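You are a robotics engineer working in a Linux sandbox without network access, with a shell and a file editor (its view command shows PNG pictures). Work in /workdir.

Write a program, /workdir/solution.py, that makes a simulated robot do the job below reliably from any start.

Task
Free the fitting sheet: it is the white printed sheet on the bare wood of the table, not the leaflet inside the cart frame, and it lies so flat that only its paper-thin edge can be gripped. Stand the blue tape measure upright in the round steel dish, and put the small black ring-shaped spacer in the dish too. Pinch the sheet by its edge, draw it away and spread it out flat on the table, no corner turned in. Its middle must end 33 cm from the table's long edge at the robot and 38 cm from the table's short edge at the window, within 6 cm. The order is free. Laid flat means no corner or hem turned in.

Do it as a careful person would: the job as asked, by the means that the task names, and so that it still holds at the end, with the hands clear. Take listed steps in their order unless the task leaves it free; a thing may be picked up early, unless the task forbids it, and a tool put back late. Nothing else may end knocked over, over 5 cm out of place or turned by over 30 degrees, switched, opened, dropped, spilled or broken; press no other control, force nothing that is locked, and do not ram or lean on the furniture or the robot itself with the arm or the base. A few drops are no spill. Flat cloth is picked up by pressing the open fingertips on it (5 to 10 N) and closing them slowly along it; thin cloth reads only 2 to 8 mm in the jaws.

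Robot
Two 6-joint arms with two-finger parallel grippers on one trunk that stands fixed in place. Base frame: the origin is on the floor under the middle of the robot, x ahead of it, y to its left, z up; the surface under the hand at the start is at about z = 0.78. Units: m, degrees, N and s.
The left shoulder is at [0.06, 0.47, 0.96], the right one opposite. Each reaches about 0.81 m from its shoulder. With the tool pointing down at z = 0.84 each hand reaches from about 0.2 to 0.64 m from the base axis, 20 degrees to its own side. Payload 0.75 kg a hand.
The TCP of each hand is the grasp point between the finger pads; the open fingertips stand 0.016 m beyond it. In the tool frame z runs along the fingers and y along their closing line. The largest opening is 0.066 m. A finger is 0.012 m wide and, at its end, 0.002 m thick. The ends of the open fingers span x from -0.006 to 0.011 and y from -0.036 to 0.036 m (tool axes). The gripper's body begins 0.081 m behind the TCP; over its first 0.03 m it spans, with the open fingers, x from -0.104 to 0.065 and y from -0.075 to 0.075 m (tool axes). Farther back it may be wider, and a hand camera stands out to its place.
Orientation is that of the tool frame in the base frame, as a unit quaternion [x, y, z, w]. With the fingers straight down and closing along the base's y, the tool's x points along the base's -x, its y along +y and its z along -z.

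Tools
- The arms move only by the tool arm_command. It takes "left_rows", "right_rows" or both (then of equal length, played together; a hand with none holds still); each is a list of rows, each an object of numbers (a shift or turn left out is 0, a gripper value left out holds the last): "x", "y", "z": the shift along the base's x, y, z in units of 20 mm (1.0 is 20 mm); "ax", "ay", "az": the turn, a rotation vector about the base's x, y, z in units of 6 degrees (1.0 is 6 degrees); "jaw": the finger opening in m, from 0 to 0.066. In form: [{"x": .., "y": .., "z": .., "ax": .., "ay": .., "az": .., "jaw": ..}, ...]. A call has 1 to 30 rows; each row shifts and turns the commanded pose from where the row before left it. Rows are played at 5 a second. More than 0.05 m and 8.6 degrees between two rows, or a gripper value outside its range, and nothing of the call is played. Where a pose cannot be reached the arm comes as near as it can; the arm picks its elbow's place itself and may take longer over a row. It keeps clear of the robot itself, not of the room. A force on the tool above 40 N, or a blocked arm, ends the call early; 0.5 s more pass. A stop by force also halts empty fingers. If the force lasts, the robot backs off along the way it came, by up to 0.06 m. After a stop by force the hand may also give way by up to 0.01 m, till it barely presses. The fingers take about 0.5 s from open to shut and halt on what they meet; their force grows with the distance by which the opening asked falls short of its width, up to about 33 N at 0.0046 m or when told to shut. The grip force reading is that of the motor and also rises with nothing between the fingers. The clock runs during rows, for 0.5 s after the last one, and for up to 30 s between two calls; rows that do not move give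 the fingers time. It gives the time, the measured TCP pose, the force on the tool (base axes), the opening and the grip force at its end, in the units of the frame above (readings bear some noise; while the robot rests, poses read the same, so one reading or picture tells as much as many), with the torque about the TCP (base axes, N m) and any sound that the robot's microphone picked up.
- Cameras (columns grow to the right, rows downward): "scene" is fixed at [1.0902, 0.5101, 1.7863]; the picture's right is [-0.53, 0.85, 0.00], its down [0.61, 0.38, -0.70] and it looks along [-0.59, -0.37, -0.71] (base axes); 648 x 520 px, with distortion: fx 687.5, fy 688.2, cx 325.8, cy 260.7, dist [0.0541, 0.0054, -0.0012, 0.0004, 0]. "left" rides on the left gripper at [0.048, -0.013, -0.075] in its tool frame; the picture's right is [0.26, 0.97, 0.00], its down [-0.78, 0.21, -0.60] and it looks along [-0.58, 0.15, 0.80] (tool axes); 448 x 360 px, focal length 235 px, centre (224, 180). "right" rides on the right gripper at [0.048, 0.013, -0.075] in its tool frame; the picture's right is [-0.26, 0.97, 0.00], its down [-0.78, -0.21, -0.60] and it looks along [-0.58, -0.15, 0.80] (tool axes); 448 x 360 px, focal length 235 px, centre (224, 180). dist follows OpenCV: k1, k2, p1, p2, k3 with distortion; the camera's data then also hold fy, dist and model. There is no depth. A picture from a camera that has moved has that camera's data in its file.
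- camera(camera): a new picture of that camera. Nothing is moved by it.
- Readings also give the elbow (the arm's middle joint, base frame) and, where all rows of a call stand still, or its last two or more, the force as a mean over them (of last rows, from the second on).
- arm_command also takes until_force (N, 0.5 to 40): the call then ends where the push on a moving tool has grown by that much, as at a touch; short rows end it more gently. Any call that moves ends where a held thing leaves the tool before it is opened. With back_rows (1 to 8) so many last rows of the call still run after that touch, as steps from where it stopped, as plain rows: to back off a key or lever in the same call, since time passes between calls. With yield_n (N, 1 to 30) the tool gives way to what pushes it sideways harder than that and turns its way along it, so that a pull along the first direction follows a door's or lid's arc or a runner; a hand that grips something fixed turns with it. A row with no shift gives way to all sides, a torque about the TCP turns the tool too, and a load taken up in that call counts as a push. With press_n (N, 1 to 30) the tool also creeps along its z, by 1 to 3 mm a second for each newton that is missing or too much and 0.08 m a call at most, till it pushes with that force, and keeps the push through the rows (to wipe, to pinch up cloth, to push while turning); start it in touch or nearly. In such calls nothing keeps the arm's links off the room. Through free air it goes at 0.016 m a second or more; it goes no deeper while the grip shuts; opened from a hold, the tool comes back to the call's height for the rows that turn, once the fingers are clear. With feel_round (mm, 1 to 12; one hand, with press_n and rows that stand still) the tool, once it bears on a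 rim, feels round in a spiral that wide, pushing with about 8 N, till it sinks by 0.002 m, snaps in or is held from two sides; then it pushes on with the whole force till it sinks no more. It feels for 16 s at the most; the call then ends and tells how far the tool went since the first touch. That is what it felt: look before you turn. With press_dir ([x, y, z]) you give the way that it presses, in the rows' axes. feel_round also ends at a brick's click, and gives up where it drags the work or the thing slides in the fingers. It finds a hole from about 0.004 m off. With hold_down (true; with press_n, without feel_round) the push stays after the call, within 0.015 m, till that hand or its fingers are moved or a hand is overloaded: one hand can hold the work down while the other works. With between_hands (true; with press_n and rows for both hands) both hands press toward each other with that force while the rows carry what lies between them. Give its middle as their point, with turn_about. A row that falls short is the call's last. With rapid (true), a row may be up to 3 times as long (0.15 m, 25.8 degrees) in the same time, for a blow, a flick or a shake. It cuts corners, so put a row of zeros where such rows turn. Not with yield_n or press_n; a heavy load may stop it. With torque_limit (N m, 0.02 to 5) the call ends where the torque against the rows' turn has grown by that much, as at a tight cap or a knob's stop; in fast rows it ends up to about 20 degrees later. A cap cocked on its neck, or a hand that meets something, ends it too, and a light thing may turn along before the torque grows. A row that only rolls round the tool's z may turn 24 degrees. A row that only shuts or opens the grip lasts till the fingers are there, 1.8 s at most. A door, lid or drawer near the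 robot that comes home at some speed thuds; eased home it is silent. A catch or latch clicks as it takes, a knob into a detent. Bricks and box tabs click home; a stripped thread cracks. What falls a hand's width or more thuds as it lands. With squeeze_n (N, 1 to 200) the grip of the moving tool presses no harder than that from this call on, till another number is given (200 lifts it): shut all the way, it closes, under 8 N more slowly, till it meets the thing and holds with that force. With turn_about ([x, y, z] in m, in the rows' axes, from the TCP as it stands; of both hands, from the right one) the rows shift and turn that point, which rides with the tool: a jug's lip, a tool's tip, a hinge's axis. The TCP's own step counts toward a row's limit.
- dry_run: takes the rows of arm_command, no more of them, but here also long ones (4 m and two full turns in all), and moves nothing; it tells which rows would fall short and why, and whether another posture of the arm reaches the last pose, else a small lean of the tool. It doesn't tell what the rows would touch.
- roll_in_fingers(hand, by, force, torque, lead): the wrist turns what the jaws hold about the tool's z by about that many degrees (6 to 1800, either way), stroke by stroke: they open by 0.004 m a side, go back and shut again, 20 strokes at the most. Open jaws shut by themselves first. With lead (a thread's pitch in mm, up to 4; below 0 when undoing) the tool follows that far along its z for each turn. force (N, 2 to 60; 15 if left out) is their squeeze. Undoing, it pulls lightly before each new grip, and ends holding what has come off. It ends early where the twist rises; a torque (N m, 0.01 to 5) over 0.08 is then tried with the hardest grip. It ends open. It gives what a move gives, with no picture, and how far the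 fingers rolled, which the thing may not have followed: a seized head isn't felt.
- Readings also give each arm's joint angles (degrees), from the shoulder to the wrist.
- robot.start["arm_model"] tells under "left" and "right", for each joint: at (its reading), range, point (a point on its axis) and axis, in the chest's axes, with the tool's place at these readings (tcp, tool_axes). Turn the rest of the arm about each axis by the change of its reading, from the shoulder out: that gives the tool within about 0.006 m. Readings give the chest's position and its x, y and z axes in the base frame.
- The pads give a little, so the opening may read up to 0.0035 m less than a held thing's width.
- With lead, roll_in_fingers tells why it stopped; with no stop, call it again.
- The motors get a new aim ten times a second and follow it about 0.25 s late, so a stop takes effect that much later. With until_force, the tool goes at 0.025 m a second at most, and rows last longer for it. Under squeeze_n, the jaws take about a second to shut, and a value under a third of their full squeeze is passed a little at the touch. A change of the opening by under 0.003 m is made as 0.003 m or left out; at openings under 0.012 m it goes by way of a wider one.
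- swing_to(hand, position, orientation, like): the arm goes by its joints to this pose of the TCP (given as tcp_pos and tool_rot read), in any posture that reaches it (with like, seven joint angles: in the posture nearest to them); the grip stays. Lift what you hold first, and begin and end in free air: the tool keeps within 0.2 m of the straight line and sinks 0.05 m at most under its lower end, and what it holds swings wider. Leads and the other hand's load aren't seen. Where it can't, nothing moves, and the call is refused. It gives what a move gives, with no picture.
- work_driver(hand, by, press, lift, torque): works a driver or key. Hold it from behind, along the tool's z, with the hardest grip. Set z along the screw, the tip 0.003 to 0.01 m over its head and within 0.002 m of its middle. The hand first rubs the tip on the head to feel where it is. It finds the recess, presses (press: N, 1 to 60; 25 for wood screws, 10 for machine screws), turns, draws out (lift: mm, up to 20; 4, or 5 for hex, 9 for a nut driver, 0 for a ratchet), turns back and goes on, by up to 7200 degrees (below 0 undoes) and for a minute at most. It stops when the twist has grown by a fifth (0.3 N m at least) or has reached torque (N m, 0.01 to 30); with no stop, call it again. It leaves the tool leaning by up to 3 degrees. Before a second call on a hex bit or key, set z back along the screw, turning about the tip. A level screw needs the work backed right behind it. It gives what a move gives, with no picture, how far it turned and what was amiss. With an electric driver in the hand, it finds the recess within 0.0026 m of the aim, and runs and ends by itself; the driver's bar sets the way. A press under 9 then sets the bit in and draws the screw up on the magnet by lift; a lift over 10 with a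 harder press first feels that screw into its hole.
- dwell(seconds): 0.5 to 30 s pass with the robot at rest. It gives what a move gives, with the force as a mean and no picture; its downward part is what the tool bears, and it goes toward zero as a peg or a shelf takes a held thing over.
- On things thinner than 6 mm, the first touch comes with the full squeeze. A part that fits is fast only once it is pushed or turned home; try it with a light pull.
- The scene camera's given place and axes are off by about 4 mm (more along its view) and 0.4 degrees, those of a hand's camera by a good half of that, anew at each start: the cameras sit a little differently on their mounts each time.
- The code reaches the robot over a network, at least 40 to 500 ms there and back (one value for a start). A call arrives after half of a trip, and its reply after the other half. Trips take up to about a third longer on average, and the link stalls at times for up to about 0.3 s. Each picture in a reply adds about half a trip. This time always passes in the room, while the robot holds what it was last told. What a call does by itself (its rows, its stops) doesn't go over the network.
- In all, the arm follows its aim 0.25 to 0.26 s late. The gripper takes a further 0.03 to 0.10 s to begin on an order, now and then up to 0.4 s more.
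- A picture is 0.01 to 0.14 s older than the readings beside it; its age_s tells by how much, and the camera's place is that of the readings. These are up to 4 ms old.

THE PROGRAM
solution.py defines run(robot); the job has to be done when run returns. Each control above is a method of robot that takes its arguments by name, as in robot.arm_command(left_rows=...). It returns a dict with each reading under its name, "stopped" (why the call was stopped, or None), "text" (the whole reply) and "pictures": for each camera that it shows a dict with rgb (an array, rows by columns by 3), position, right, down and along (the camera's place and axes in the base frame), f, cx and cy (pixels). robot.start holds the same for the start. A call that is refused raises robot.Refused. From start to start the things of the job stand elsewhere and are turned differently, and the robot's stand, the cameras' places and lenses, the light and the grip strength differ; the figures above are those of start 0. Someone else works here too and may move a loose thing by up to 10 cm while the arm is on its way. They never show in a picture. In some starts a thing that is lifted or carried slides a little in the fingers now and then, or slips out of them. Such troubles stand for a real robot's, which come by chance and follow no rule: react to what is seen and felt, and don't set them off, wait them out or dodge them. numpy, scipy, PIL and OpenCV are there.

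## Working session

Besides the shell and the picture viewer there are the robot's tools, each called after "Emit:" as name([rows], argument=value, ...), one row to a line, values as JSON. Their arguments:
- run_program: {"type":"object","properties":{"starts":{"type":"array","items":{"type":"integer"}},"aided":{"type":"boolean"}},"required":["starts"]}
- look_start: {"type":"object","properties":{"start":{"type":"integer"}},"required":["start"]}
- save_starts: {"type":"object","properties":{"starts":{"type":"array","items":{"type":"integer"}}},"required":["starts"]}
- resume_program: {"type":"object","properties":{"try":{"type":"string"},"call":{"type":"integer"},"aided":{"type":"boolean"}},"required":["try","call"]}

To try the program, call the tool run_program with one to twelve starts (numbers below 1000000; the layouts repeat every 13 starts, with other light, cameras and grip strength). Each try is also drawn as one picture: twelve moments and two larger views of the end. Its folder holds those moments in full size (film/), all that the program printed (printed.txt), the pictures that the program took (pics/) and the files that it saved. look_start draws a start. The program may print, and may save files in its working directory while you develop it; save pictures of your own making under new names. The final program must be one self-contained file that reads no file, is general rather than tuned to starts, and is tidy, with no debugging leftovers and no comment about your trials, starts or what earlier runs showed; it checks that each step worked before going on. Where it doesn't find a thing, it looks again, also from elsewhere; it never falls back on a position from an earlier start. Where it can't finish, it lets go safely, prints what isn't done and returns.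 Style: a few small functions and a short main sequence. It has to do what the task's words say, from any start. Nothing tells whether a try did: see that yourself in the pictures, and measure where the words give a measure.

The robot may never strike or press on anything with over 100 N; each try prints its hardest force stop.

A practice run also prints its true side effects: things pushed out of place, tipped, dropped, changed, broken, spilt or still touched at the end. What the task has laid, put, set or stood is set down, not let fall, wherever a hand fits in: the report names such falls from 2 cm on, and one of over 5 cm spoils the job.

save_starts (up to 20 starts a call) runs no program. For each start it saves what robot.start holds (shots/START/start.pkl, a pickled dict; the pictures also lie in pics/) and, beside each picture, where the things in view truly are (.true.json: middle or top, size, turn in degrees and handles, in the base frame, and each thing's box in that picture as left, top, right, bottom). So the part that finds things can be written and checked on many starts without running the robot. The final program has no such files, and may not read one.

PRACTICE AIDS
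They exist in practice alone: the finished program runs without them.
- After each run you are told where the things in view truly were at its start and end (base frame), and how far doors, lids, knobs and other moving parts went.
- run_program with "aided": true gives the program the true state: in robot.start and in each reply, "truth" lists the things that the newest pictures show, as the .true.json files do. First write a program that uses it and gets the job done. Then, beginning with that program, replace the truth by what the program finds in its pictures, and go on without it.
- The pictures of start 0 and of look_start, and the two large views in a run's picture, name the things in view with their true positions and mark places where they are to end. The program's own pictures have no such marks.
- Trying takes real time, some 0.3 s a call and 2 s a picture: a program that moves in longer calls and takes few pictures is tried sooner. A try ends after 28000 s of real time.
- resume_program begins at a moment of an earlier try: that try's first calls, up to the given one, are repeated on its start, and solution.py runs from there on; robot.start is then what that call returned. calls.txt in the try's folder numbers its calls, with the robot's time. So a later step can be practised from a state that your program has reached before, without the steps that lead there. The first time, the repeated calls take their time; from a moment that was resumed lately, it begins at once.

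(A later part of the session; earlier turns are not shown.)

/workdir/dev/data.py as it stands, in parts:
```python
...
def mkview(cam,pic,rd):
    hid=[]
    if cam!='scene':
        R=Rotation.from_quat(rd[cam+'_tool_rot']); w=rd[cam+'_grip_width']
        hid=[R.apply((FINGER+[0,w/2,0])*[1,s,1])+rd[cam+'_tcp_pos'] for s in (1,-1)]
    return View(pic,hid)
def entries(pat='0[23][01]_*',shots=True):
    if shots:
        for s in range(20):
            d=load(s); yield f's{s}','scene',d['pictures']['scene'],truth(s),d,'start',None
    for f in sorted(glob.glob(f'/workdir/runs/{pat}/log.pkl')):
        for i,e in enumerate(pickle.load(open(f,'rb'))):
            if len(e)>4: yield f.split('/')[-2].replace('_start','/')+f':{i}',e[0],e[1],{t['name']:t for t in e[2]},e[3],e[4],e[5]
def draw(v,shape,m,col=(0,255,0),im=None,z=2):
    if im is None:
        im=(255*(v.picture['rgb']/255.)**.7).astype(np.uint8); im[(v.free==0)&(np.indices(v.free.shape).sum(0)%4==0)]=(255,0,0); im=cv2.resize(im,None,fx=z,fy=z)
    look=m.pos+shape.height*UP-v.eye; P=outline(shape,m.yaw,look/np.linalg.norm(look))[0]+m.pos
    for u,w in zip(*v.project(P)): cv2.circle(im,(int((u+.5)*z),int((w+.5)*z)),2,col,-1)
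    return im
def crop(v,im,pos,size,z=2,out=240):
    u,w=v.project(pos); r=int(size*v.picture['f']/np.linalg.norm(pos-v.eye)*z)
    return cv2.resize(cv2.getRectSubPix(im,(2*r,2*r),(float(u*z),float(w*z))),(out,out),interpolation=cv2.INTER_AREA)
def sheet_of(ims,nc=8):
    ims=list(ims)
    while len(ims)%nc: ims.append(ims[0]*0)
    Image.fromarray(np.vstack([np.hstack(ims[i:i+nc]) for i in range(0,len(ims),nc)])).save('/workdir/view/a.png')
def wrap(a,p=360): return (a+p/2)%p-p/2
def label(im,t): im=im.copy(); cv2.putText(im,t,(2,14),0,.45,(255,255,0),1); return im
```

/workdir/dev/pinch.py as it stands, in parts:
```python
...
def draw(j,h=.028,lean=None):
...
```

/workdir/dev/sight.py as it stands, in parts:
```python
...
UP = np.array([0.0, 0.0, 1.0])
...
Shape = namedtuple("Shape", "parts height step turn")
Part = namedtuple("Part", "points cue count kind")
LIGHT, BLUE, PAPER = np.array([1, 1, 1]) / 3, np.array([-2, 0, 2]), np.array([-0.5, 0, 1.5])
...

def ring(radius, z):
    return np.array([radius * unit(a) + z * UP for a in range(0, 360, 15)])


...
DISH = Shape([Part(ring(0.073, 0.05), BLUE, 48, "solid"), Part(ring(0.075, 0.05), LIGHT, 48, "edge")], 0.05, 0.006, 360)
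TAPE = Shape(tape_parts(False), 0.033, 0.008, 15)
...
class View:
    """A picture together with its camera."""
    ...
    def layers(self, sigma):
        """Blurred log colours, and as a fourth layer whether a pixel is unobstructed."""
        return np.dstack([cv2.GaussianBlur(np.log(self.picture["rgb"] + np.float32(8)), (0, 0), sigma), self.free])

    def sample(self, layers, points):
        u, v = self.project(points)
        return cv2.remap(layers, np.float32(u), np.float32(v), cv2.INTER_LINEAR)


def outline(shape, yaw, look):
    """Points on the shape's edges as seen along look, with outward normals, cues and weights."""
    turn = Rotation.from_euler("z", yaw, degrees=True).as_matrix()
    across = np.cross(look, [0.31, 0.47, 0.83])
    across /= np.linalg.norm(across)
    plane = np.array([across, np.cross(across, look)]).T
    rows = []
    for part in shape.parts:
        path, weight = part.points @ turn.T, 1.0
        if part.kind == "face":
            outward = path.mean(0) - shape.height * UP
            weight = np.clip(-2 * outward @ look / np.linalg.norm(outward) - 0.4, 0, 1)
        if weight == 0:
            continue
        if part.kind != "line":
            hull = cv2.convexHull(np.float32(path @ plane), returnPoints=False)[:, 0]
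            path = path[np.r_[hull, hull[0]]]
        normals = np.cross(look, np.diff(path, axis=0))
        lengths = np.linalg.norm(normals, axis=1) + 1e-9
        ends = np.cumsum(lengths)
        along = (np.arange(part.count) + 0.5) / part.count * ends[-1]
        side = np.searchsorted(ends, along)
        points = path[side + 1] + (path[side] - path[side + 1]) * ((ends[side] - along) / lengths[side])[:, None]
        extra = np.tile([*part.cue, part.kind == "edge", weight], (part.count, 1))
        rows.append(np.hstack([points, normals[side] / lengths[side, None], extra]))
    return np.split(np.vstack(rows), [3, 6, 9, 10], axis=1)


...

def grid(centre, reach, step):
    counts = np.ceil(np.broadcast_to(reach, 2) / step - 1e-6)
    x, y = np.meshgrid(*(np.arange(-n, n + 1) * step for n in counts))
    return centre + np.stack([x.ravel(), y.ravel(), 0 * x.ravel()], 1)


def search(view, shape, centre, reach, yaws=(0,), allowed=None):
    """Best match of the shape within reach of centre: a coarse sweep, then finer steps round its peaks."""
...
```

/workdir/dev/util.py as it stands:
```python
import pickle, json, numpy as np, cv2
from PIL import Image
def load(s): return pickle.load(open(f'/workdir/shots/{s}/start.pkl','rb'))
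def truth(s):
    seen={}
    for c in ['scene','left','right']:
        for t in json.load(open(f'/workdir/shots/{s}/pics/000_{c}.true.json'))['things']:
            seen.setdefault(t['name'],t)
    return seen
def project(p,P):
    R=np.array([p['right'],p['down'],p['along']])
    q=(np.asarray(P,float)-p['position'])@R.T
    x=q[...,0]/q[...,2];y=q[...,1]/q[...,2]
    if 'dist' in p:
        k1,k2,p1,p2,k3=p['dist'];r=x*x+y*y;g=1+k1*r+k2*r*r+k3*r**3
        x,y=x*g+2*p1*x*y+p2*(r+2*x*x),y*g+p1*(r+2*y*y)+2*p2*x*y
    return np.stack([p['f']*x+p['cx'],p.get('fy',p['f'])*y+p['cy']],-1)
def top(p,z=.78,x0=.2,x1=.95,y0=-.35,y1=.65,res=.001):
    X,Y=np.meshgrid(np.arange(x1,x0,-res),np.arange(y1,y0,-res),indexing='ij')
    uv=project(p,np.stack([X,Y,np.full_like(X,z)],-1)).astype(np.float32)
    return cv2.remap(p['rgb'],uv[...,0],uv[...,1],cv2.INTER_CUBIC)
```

```bash
cd /workdir; nproc; cat > dev/t5.py <<'E'
import sys,time; sys.path.insert(0,'/workdir/dev')
from data import *
from multiprocessing import Pool
cv2.setNumThreads(1)
def body(top=1):
    arc=[(0.036*c,0.030+0.036*s) for c,s,_ in ring(1,0)[:13]]+[(-.036,0),(.036,0)]
    return np.array([(x,y,z) for x,z in arc for y in (-.014,.014)])
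def discs(r=.026,rz=.026,z0=.033): return [np.array([(x,y,z0+z*rz/r) for x,z,_ in ring(r,0)]) for y in (-.016,.016)]
B=np.vstack([body(),*discs()]); WOOD=np.array([1.,0,-1])
V={'base':TAPE,
 'wood':Shape([Part(B,-LIGHT,36,'solid'),Part(B,-WOOD,18,'solid')]+[Part(d,BLUE,16,'face') for d in discs()],.033,.008,15),
 'fine':Shape([Part(B,-LIGHT,36,'solid')]+[Part(d,BLUE,24,'face') for d in discs()],.033,.005,15),
 'fine.4':Shape([Part(B,-LIGHT,36,'solid')]+[Part(d,BLUE,24,'face') for d in discs()],.033,.004,15),
 'edge':Shape([Part(B,-LIGHT,24,'solid'),Part(B,LIGHT,24,'edge')]+[Part(d,BLUE,24,'face') for d in discs()],.033,.005,15),
 'red':Shape([Part(B,-np.array([1.,0,0]),36,'solid')]+[Part(d,BLUE,24,'face') for d in discs()],.033,.005,15),
 'red2':Shape([Part(B,-np.array([1.,0,0]),24,'solid'),Part(B,LIGHT,24,'edge')]+[Part(d,BLUE,32,'face') for d in discs()],.033,.005,15),
}
def one(a):
    k,s=a; d=load(s); T=truth(s); v=View(d['pictures']['scene']); c=np.array(T['wheel fitting sheet']['centre']); t=T['tape measure']
    m=search(v,V[k],c,np.array((.12,.155)),list(range(0,180,15)))
    return np.hypot(*(m.pos-t['centre'])[:2]),abs(wrap(m.yaw-t['yaw'],180)),m.score
if __name__=='__main__':
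  with Pool(4) as p:
    for k in sys.argv[1:] or V:
        R=np.array(p.map(one,[(k,s) for s in range(80)])); bad=R[:,0]>.025; yb=~bad&(R[:,1]>15)
        print(k,'far',[(int(i),round(float(R[i,2]),2)) for i in np.where(bad)[0]],'yaw',np.where(yb)[0],'min good',np.sort(R[~bad,2])[:4].round(2))
E
python3 dev/t5.py
```

```text
2
base far [(8, 0.51), (18, 0.69), (22, 0.52), (23, 0.56), (34, 0.52), (36, 0.38), (37, 0.64), (44, 0.55), (47, 0.49), (49, 0.67), (52, 0.61), (54, 0.63), (57, 0.57), (60, 0.57), (61, 0.4), (62, 0.43), (75, 0.44)] yaw [ 9 10 21 24 27 31 48 55 63 68 70] min good [0.43 0.51 0.52 0.57]
wood far [(8, 0.36), (18, 0.34), (22, 0.43), (23, 0.38), (25, 0.47), (34, 0.35), (37, 0.5), (47, 0.4), (49, 0.27), (54, 0.42), (57, 0.34), (60, 0.35), (61, 0.3), (75, 0.34)] yaw [ 9 21 24 31 55 63 68] min good [0.28 0.37 0.39 0.41]
fine far [(22, 0.54), (23, 0.51), (34, 0.46), (37, 0.64), (44, 0.53), (47, 0.54), (49, 0.37), (54, 0.63), (57, 0.56), (60, 0.5)] yaw [ 8  9 21 24 31 42 48 55 61 63 68 71] min good [0.45 0.46 0.48 0.48]
fine.4 far [(22, 0.54), (23, 0.5), (34, 0.47), (37, 0.64), (47, 0.54), (49, 0.37), (54, 0.63), (57, 0.56), (60, 0.57)] yaw [ 8  9 21 24 31 42 48 55 61 63 68 71] min good [0.45 0.46 0.47 0.48]
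edge far [(37, 0.66), (47, 0.59), (57, 0.58)] yaw [ 8 21 24 48 55 61 63 68] min good [0.47 0.5  0.53 0.54]
red far [(22, 0.57), (23, 0.49), (34, 0.44), (37, 0.64), (47, 0.55), (49, 0.37), (57, 0.53)] yaw [ 8  9 21 24 31 42 48 55 61 63 68 70 71] min good [0.44 0.44 0.45 0.46]
red2 far [(22, 0.61), (37, 0.66), (47, 0.6), (49, 0.45), (57, 0.57)] yaw [21 24 42 48 51 55 63 68 71] min good [0.52 0.54 0.54 0.54]
```

```bash
cd /workdir; python3 - <<'E'
import sys,time; sys.path.insert(0,'/workdir/dev')
from t5 import *
ims=[];im2=[]
for s in (37,47,57,22,49,8,21,24,48,55,61,63):
    d=load(s); T=truth(s); v=View(d['pictures']['scene']); c=np.array(T['wheel fitting sheet']['centre']); t=T['tape measure']
    m=search(v,V['edge'],c,np.array((.12,.155)),list(range(0,180,15)))
    im=draw(v,V['edge'],m,z=3); tr=search(v,V['edge'],np.array([*t['centre'][:2],.78]),.005,[t['yaw']]); im=draw(v,V['edge'],tr,(255,0,0),im,3)
    ims.append(label(crop(v,im,np.array(t['centre']),.17 if len(ims)<3 else .07,3,300),'%d %.2f true %.2f'%(s,m.score,tr.score)))
sheet_of(ims,6)
E
```

```text
(no output)
```

View /workdir/view/a.png

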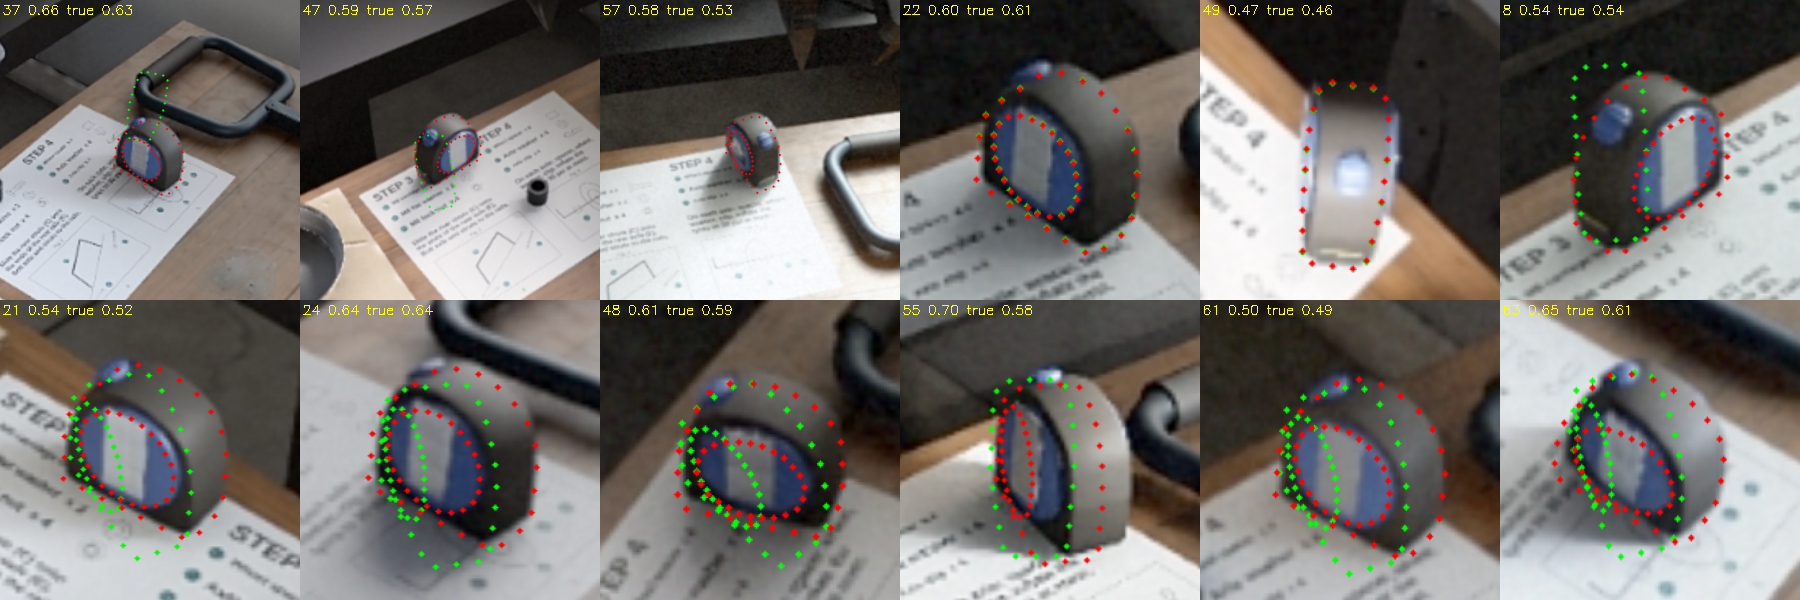

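```bash
cd /workdir; python3 - <<'E'
s=open('dev/sight.py').read()
s=s.replace("""            outward = path.mean(0) - shape.height * UP
            weight = np.clip(-2 * outward @ look / np.linalg.norm(outward) - 0.4, 0, 1)
""","""            weight = np.clip(2 * np.cross(*np.diff(path[:3], axis=0)) @ look / np.linalg.norm(np.cross(*np.diff(path[:3], axis=0))) - 0.3, 0, 1)
""").replace("""        if part.kind != "line":""","""        if part.kind in ("solid", "edge"):""")
open('dev/sight2.py','w').write(s)
s=open('dev/t5.py').read().replace('from data import *','from data import *\nfrom sight2 import *\nimport data,sight2; data.outline=sight2.outline')
a=s.index("V={"); b=s.index("def one")
s=s[:a]+'''def arcs(half,r=.026,z0=.033,closed=False):
    out=[]
    for side in (1,-1):
        for mid in (0,180):
            A=np.radians(mid+np.linspace(-half,half,7)); p=np.stack([r*np.cos(A)*side,-.016*side+0*A,z0+r*np.sin(A)],1)[::-1]
            out.append(np.vstack([p,p[:1]]) if closed else p)
    return out
RED=np.array([1.,0,0])
def mk(n1,n2,n3,half,closed=False,step=.005,cue=-LIGHT,blue=BLUE,r=.026): return Shape([Part(B,cue,n1,'solid'),Part(B,LIGHT,n2,'edge')]+[Part(d,blue,n3,'face') for d in arcs(half,r,closed=closed)],.033,step,15)
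V={'a':mk(24,24,12,60),'c':mk(24,24,16,65,True),'d':mk(24,24,20,60),'e':mk(16,32,16,60,blue=BLUE*1.5),'f':mk(24,24,16,60,blue=BLUE*1.5,r=.025)}
'''+s[b:]
open('dev/t6.py','w').write(s)
E
python3 - <<'E'
import sys; sys.path.insert(0,'/workdir/dev')
from t6 import *
P,N,C,U,W=outline(V['a'],0,np.array([0,1.,0])); print(len(P),P[-3:],N[-3:])
E
python3 dev/t6.py
```

```text
72 [[-0.02104587 -0.016       0.04775749]
 [-0.01818787 -0.016       0.05116352]
 [-0.01472929 -0.016       0.05406561]] [[ 0.86602531  0.         -0.49999994]
 [ 0.64278754  0.         -0.76604436]
 [ 0.64278754  0.         -0.76604436]]
a far [(1, 0.52), (9, 0.56), (10, 0.52), (17, 0.56), (21, 0.48), (22, 0.59), (23, 0.5), (24, 0.62), (34, 0.54), (36, 0.56), (37, 0.66), (38, 0.53), (44, 0.58), (47, 0.59), (48, 0.55), (49, 0.46), (50, 0.55), (57, 0.58), (58, 0.55), (60, 0.54), (61, 0.57), (62, 0.52), (64, 0.6), (72, 0.56), (75, 0.54), (77, 0.57)] yaw [ 2  3  5  6  7  8 15 16 19 20 27 28 29 30 31 35 40 42 45 46 51 53 55 59
 63 66 68 69 70 74 76 79] min good [0.49 0.51 0.52 0.53]
c far [(7, 0.62), (9, 0.56), (17, 0.56), (21, 0.48), (22, 0.59), (23, 0.52), (24, 0.62), (34, 0.54), (35, 0.55), (36, 0.45), (37, 0.66), (44, 0.58), (47, 0.59), (50, 0.54), (57, 0.58), (58, 0.55), (59, 0.54), (60, 0.54), (61, 0.46), (62, 0.43), (64, 0.6), (66, 0.54), (75, 0.49), (77, 0.57)] yaw [ 1  2  3  5  6  8 10 11 15 16 19 20 27 28 30 31 38 40 42 43 45 46 48 51
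 53 55 63 68 69 70 71 72 74 76 79] min good [0.47 0.47 0.5  0.51]
d far [(1, 0.53), (7, 0.62), (9, 0.56), (10, 0.53), (17, 0.58), (21, 0.48), (22, 0.57), (23, 0.5), (24, 0.62), (30, 0.5), (34, 0.54), (35, 0.55), (36, 0.58), (37, 0.66), (44, 0.58), (47, 0.59), (48, 0.56), (49, 0.49), (50, 0.54), (57, 0.58), (58, 0.55), (59, 0.58), (60, 0.54), (61, 0.59), (62, 0.54), (64, 0.6), (68, 0.57), (72, 0.58), (75, 0.55), (77, 0.57)] yaw [ 2  3  6  8 11 15 16 19 20 27 28 29 31 38 40 42 43 45 46 51 53 55 63 66
 69 70 71 74 76 79] min good [0.47 0.48 0.51 0.51]
e far [(1, 0.56), (9, 0.57), (10, 0.55), (17, 0.59), (21, 0.48), (22, 0.59), (23, 0.56), (24, 0.63), (34, 0.58), (35, 0.61), (36, 0.61), (37, 0.64), (38, 0.54), (44, 0.64), (48, 0.61), (49, 0.53), (57, 0.58), (58, 0.59), (59, 0.6), (60, 0.54), (61, 0.63), (62, 0.57), (63, 0.56), (64, 0.59), (68, 0.62), (72, 0.61), (75, 0.58), (77, 0.59)] yaw [ 2  3  5  6  7  8 11 15 16 19 20 28 29 30 31 40 42 43 45 46 47 50 51 53
 55 66 69 70 71 74 76 79] min good [0.51 0.53 0.53 0.53]
f far [(1, 0.56), (8, 0.56), (9, 0.56), (10, 0.56), (17, 0.58), (21, 0.48), (22, 0.59), (23, 0.52), (24, 0.62), (27, 0.5), (34, 0.56), (36, 0.6), (37, 0.66), (38, 0.52), (44, 0.58), (47, 0.59), (48, 0.58), (49, 0.49), (50, 0.55), (57, 0.58), (58, 0.55), (59, 0.58), (60, 0.54), (61, 0.61), (62, 0.57), (64, 0.6), (68, 0.59), (72, 0.6), (75, 0.57), (77, 0.57)] yaw [ 2  3  5  6  7 11 15 16 19 20 28 29 30 31 35 40 42 45 46 51 53 55 63 66
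 69 70 74 76 79] min good [0.48 0.5  0.52 0.53]
```

```bash
cd /workdir; sed -i 's/,1)\[::-1\]/,1)/' dev/t6.py; sed -i 's/np.clip(2 \* np.cross/np.clip(-2 * np.cross/' dev/sight2.py; python3 - <<'E'
import sys; sys.path.insert(0,'/workdir/dev')
from t6 import *
P,N,C,U,W=outline(V['a'],0,np.array([0,1.,0])); print(len(P),P[-1:],N[-1:])
E
python3 dev/t6.py
```

```text
72 [[-0.01472929 -0.016       0.01193439]] [[-0.64278754  0.         -0.76604436]]
a far [(57, 0.58)] yaw [23 31 55 68] min good [0.47 0.53 0.54 0.55]
c far [(23, 0.52), (44, 0.58), (57, 0.58), (75, 0.49)] yaw [ 2 31 55 68 71] min good [0.47 0.48 0.49 0.52]
d far [(57, 0.58)] yaw [23 31 55 68] min good [0.47 0.52 0.57 0.57]
e far [] yaw [55] min good [0.53 0.59 0.59 0.61]
f far [(57, 0.58)] yaw [23 31 55 68 71] min good [0.47 0.53 0.55 0.55]
```

```bash
cd /workdir; cat > dev/t7.py <<'E'
from t6 import *
TP=V['e']; CYL=np.vstack([ring(.012,0),ring(.012,.022)])
SP={'old':SPACER,'mix':Shape([Part(CYL,-LIGHT,16,'solid'),Part(CYL,LIGHT,16,'edge'),Part(ring(.007,.022),-LIGHT*2,16,'solid')],.011,.004,360),
 'mix3':Shape([Part(CYL,LIGHT*2,20,'edge'),Part(ring(.007,.022),-LIGHT*2,20,'solid')],.011,.003,360)}
def err(m,t): return '%3.0f,%3.0f'%tuple((m.pos-t['centre'])[:2]*1000)
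for name,cam,pic,T,rd,what,vis in entries('030_*',False):
    if cam=='scene' or what in('goal','sheet'): continue
    v=mkview(cam,pic,rd); d=T['steel parts dish']; dc=np.array([*d['centre'][:2],.78]); t=T['tape measure']; sp=T['wheel spacer']
    if what=='steel parts dish': continue
    if cam=='right' and rd['right_tcp_pos'][2]>.92 and rd['right_tcp_pos'][1]<-.05:
        m=search(v,DISH,dc,.12); c=m.pos+[0,0,.022]; a=search(v,TP,c,.04,list(range(0,180,15)))
        o='%s dish %s %.2f | tape %s y%3.0f %.2f |'%(name,err(m,d),m.score,err(a,t)if t['centre'][1]<-.05 else 'none',wrap(a.yaw-t['yaw'],180),a.score)
        for k,S in SP.items():
            b=search(v,S,c,.048); o+=' %s %.2f'%(err(b,sp) if sp['centre'][1]<-.05 else 'none',b.score)
        print(o)
    elif what=='tape measure' and t['tilt']<5:
        a=search(v,TP,np.array([*t['centre'][:2],.78]),.11,list(range(0,180,15))); b=search(v,TAPE,np.array([*t['centre'][:2],.78]),.11,list(range(0,180,15)))
        print('   ',name,cam[0],'tape',err(a,t),'y%3.0f %.2f'%(wrap(a.yaw-t['yaw'],180),a.score),'| old',err(b,t),'y%3.0f %.2f'%(wrap(b.yaw-t['yaw'],180),b.score))
    elif what=='wheel spacer':
        print('   ',name,cam[0],'spacer',*['%s %.2f'%(err(b,sp),b.score) for b in (search(v,S,np.array([*sp['centre'][:2],.78]),.11) for S in SP.values())])
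E
cd dev; python3 t7.py
```

```text
    030/0:2 l tape  -1,-11 y -1 0.67 | old  -1,-12 y -4 0.77
    030/0:4 l tape  -1, -8 y -5 0.67 | old  -2, -8 y -7 0.75
    030/0:6 l tape  -0, -7 y -6 0.69 | old  -1, -7 y -6 0.75
    030/0:8 l tape  -1, -8 y -6 0.66 | old  -1, -8 y -6 0.75
    030/0:10 l tape  -1, -7 y -5 0.67 | old  -2, -8 y -6 0.75
    030/0:12 l tape  -1, -8 y -7 0.64 | old  -2, -8 y -5 0.74
    030/0:14 l tape  -1, -7 y -5 0.69 | old  -1, -7 y -6 0.75
    030/0:16 r spacer   0,  0 0.83   0,  0 0.85   0,  0 0.91
030/0:20 dish   5, -1 0.57 | tape none y 17 0.52 |   2,  1 0.50   2,  0 0.63   4, -1 0.83
    030/10:2 l tape -18,  3 y  2 0.67 | old -30,-15 y  4 0.62
    030/10:4 l tape -12, 11 y  2 0.54 | old -66, 27 y-39 0.43
    030/10:16 l spacer  -1,  6 0.76  -1,  6 0.78  -1,  6 0.82
    030/10:18 r spacer  -3,  7 0.86  -3,  8 0.88  -3,  8 0.91
030/10:22 dish   6,  2 0.48 | tape none y-47 0.53 |   1,  8 0.45   0,  8 0.59   3,  5 0.90
    030/11:2 l tape -18, 21 y 10 0.72 | old -18, 20 y 11 0.77
    030/11:4 l tape -17, 21 y 10 0.71 | old -17, 20 y 10 0.75
    030/11:6 l tape -16, 20 y  9 0.68 | old -17, 20 y 11 0.70
    030/11:8 r tape  -1,  2 y  0 0.68 | old  -4,  1 y  7 0.75
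030/11:12 dish  -0, 10 0.70 | tape -35,-39 y 82 0.53 | none 0.38 none 0.54 none 0.67
    030/11:14 r spacer  -5, 10 0.85  -5, 10 0.86  -5, 10 0.91
030/11:18 dish  -2, 10 0.68 | tape -14,-30 y-86 0.52 |  -5, 13 0.45  -4, 12 0.60  -1, 10 0.91
    030/3:2 l tape   3, -4 y -6 0.58 | old   2, -4 y  4 0.62
    030/3:4 r tape  -3,-12 y  8 0.71 | old  -2, -9 y  2 0.79
030/3:8 dish  -0,  3 0.72 | tape  -2,  3 y  8 0.54 | none 0.44 none 0.49 none 0.65
    030/3:10 l spacer  -1,  2 0.86  -2,  2 0.85  -2,  2 0.84
    030/3:12 r spacer  -1,  3 0.87  -1,  3 0.88  -1,  3 0.92
030/3:16 dish  -0,  3 0.67 | tape -58, 27 y-49 0.53 |  -2,  6 0.47  -2,  6 0.54   1,  4 0.85
    030/4:2 l tape   6,-25 y-11 0.62 | old   6,-25 y-12 0.74
    030/4:4 r tape   1, -2 y  4 0.77 | old   2, -3 y  4 0.83
030/4:8 dish   2, -5 0.61 | tape   0, -6 y  5 0.51 | none 0.48 none 0.45 none 0.61
    030/4:10 l spacer   0,-11 0.79  -0,-12 0.68  -2,-10 0.73
    030/4:12 r spacer   3, -4 0.79   3, -4 0.81   2, -4 0.88
030/4:16 dish   3, -5 0.60 | tape -48, 18 y-35 0.54 |   2, -3 0.51   2, -4 0.61   3, -7 0.79
    030/5:2 l tape  17, 10 y -5 0.73 | old   5,  6 y -1 0.78
    030/5:4 r tape  -2, -7 y  7 0.75 | old  -2, -7 y  4 0.80
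030/5:8 dish  -4, -5 0.69 | tape -49, 36 y-52 0.58 | none 0.44 none 0.49 none 0.73
    030/5:10 r spacer  -1, -8 0.81  -1, -8 0.81  -1, -8 0.89
030/5:14 dish  -3, -5 0.64 | tape -41, 40 y-61 0.57 |  65,-47 0.44 -12, 29 0.50  -2, -6 0.91
    030/8:2 r tape  -5,  5 y 11 0.72 | old  -4,  5 y  8 0.82
030/8:6 dish   5,  6 0.65 | tape  10,-10 y-17 0.49 | none 0.41 none 0.47 none 0.78
    030/8:8 l spacer  -1,  5 0.86  -1,  5 0.86  -1,  5 0.89
    030/8:10 r spacer  -1, 10 0.86  -1,  9 0.88  -1,  9 0.92
030/8:14 dish   5,  7 0.62 | tape -49, 35 y-50 0.50 |  14,  9 0.46   3, 11 0.54   4,  7 0.81
    030/9:2 l tape   4, -7 y-10 0.70 | old   4, -7 y-10 0.76
    030/9:4 r tape   0,-13 y  8 0.72 | old   1,-14 y  0 0.81
030/9:8 dish   1,  1 0.57 | tape -31, 34 y 84 0.49 | none 0.37 none 0.51 none 0.63
    030/9:10 l spacer  -3, -2 0.85  -3, -2 0.86  -3, -2 0.91
    030/9:12 r spacer   1,  1 0.86   1,  2 0.87   1,  1 0.90
030/9:16 dish   2,  0 0.57 | tape -52, 22 y-28 0.53 |   0,  3 0.46   0,  4 0.57   1,  1 0.75
```

```bash
cd /workdir/dev; python3 - <<'E'
from t6 import *
TP=V['e']; ims=[]
for name,cam,pic,T,rd,what,vis in entries('030_*',False):
    if name in ('030/11:12','030/3:8','030/5:8','030/8:6','030/5:2','030/3:2','030/10:2','030/8:2','030/9:4','030/0:4'):
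        v=mkview(cam,pic,rd); t=T['tape measure']; d=T['steel parts dish']
        if cam=='right' and rd['right_tcp_pos'][2]>.92 and rd['right_tcp_pos'][1]<-.05:
            m=search(v,DISH,np.array([*d['centre'][:2],.78]),.03); a=Match(np.array([*(np.array(t['centre'][:2])+m.pos[:2]-d['centre'][:2]),.802]),t['yaw'],0); sz=.055
        else: a=search(v,TAPE,np.array([*t['centre'][:2],.78]),.05,list(range(0,180,15))); sz=.065
        ims.append(label(crop(v,draw(v,TP,a,z=4),a.pos+[0,0,.033],sz,4,380),name))
sheet_of(ims,5)
E
```

```text
(no output)
```

View /workdir/view/a.png

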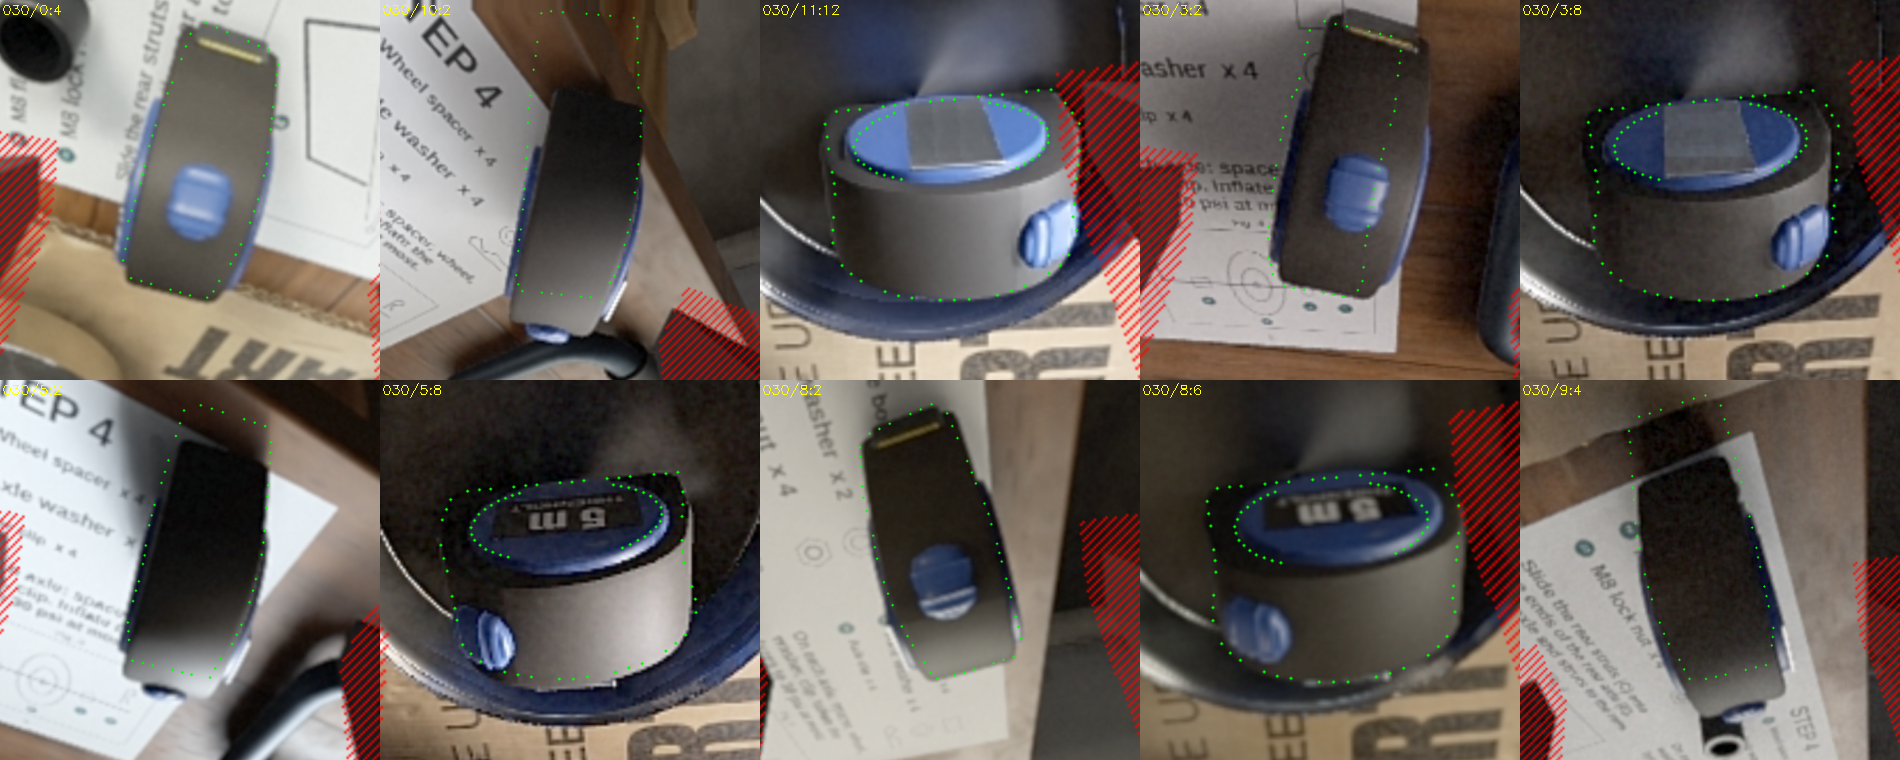

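```bash
cd /workdir/dev; cp sight.py sight_old.py; python3 - <<'E'
s=open('sight.py').read()
a=s.index('def outline'); b=s.index('def grid')
s=s[:a]+'''def outline(shape, yaw, eye):
    """Probe points on the shape's edges as seen from eye: places, outward normals, cues, unsigned flags, weights."""
    turn = Rotation.from_euler("z", yaw, degrees=True).as_matrix()
    rows = []
    for part in shape.parts:
        path, weight = part.points @ turn.T, 1.0
        look = normalised(path.mean(0) - eye)
        across = normalised(np.cross(look, [0.31, 0.47, 0.83]))
        seen = (path - eye) @ np.array([across, np.cross(across, look)]).T / ((path - eye) @ look)[:, None]
        if part.kind == "face":
            weight = np.clip(-2 * normalised(np.cross(*np.diff(path[:3], axis=0))) @ look - 0.3, 0, 1)
        if weight == 0:
            continue
        if part.kind in ("solid", "edge"):
            hull = cv2.convexHull(np.float32(seen), returnPoints=False)[:, 0]
            path, seen = path[np.r_[hull, hull[0]]], seen[np.r_[hull, hull[0]]]
            seen = seen @ np.linalg.cholesky(np.linalg.inv(np.cov(seen.T)))
        lengths = np.linalg.norm(np.diff(seen, axis=0), axis=1) + 1e-9
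        ends = np.cumsum(lengths)
        along = (np.arange(part.count) + 0.5) / part.count * ends[-1]
        side = np.searchsorted(ends, along)
        sides = path[side + 1] - path[side]
        points = path[side + 1] - sides * ((ends[side] - along) / lengths[side])[:, None]
        extra = np.tile([*part.cue, part.kind == "edge", weight], (part.count, 1))
        rows.append(np.hstack([points, normalised(np.cross(points - eye, sides)), extra]))
    return np.split(np.vstack(rows), [3, 6, 9, 10], axis=1)


def agreement(view, layers, shape, places, yaw, gap):
    """How well the picture shows the shape's edges at each of the places (at most 1)."""
    points, normals, cues, unsigned, weights = outline(shape, yaw, view.eye - places.mean(0))
    inner, outer = (view.sample(layers, places[:, None] + points + normals * g) for g in (-gap, gap))
    contrast = ((inner - outer)[..., :3] * cues).sum(-1)
    contrast = np.where(unsigned[:, 0] > 0, np.abs(contrast), contrast)
    seen = (np.minimum(inner[..., 3], outer[..., 3]) > 0.99) * weights[:, 0]
    return (seen * contrast / (np.abs(contrast) + 0.2)).sum(1) / (0.7 * seen.sum(1) + 0.3 * weights.sum())


'''+s[b:]
s=s.replace('def ring(','def normalised(vectors):\n    return vectors / (np.linalg.norm(vectors, axis=-1, keepdims=True) + 1e-12)\n\n\ndef ring(')
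open('sight.py','w').write(s)
s=open('data.py').read().replace("look=m.pos+shape.height*UP-v.eye; P=outline(shape,m.yaw,look/np.linalg.norm(look))[0]+m.pos","P=outline(shape,m.yaw,v.eye-m.pos)[0]+m.pos").replace("range(20)","range(80)")
open('data.py','w').write(s)
E
cat > t8.py <<'E'
import sys; sys.path.insert(0,'/workdir/dev')
from data import *
cv2.setNumThreads(1)
D=dict(ht=.014,R=.036,zc=.030,L=.036,r=.027,z0=.035,yd=.016,ba=45,br=.039,bl=.009,bw=.007)
def tape(n=(24,24,14,16),blue=(-1.5,-2,3.5),step=.005,**k):
    p={**D,**k}; globals().update(p); blue=np.array(blue)
    arc=[(R*c,zc+R*s) for c,s,_ in ring(1,0)[:13]]+[(-L,0),(L,0)]
    B=np.vstack([[(x,y,z) for x,z in arc for y in (-ht,ht)]]+[[(x,y,z0+z) for x,z,_ in ring(r,0)] for y in (-yd,yd)])
    parts=[Part(B,-LIGHT,n[0],'solid'),Part(B,LIGHT,n[1],'edge')]
    for side in (1,-1):
        for mid in (0,180):
            A=np.radians(mid+np.linspace(-60,60,7)); parts.append(Part(np.stack([r*np.cos(A)*side,-yd*side+0*A,z0+r*np.sin(A)],1),blue,n[2],'face'))
    c,s=np.cos(np.radians(ba)),np.sin(np.radians(ba)); O=ring(1,0)[[*range(0,24,2),0]]
    parts.append(Part(np.array([br*c,0,zc+br*s])+O[:,:1]*bl*np.array([s,0,-c])+O[:,1:2]*bw*np.array([0,1,0]),blue,n[3],'face'))
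    return Shape([q for q in parts if q.count],.033,step,15)
def cases():
    out=[]
    for name,cam,pic,T,rd,what,vis in entries('030_*',False):
        t=T['tape measure']; d=T['steel parts dish']
        if cam=='scene' or t['tilt']>5: continue
        v=mkview(cam,pic,rd)
        if cam=='right' and rd['right_tcp_pos'][2]>.92 and rd['right_tcp_pos'][1]<-.05 and t['centre'][1]<-.05:
            m=search(v,DISH,np.array([*d['centre'][:2],.78]),.03); out.append((name,'dish',v,np.array([*(np.array(t['centre'][:2])+m.pos[:2]-d['centre'][:2]),.802]),t['yaw']))
        elif what=='tape measure' and t['centre'][1]>-.05 and not (name.startswith('030/0') and name!='030/0:4'): out.append((name,cam,v,np.array([*t['centre'][:2],.78]),t['yaw']))
    return out
if __name__=='__main__':
    C=cases(); S=tape()
    M=[search(v,S,p,.008 if k=='dish' else .025,[y,y+180]) for _,k,v,p,y in C]
    print([(c[0][4:],round(wrap(m.yaw-c[4])),round(m.score,2)) for c,m in zip(C,M)])
    Ls=[c[2].layers(.9) for c in C]
    def tot(S): 
        return np.mean([max(agreement(c[2],l,S,grid(m.pos,.002,.001),m.yaw+dy,.0015).max() for dy in (-2,0,2)) for c,m,l in zip(C,M,Ls)])
    best=tot(S); print(best)
    for it in range(2):
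        for k in D:
            st=3 if k=='ba' else .0008
            for sg in (1,-1):
                while True:
                    v=tot(tape(**{k:D[k]+sg*st}))
                    if v>best: best=v; D[k]+=sg*st
                    else: break
        print(round(best,3),{k:round(v,4) for k,v in D.items()}); S=tape(); M=[search(c[2],S,m.pos,.004,[m.yaw]) for c,m in zip(C,M)]; best=tot(S)
E
python3 t8.py
```

```text
[('0:4', 178, np.float64(0.75)), ('10:2', 4, np.float64(0.63)), ('10:4', 6, np.float64(0.58)), ('11:2', -166, np.float64(0.68)), ('11:4', -170, np.float64(0.65)), ('11:6', -166, np.float64(0.66)), ('11:8', 3, np.float64(0.68)), ('11:12', 0, np.float64(0.45)), ('11:18', 166, np.float64(0.42)), ('3:2', 1, np.float64(0.69)), ('3:4', -2, np.float64(0.75)), ('3:8', -1, np.float64(0.41)), ('3:16', -5, np.float64(0.39)), ('4:2', -6, np.float64(0.68)), ('4:4', -1, np.float64(0.81)), ('4:8', -5, np.float64(0.39)), ('4:16', -3, np.float64(0.41)), ('5:2', -5, np.float64(0.71)), ('5:4', -179, np.float64(0.78)), ('5:8', -12, np.float64(0.47)), ('5:14', -10, np.float64(0.46)), ('8:2', -178, np.float64(0.76)), ('8:6', 2, np.float64(0.54)), ('8:14', 2, np.float64(0.49)), ('9:2', 172, np.float64(0.71)), ('9:4', 1, np.float64(0.73)), ('9:8', -5, np.float64(0.47)), ('9:16', -6, np.float64(0.42))]
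0.569131721865773
0.572 {'ht': 0.014, 'R': 0.036, 'zc': 0.03, 'L': 0.036, 'r': 0.0278, 'z0': 0.0342, 'yd': 0.016, 'ba': 45, 'br': 0.039, 'bl': 0.009, 'bw': 0.0054}
0.576 {'ht': 0.014, 'R': 0.036, 'zc': 0.03, 'L': 0.036, 'r': 0.0278, 'z0': 0.0342, 'yd': 0.016, 'ba': 48, 'br': 0.039, 'bl': 0.009, 'bw': 0.0046}
```

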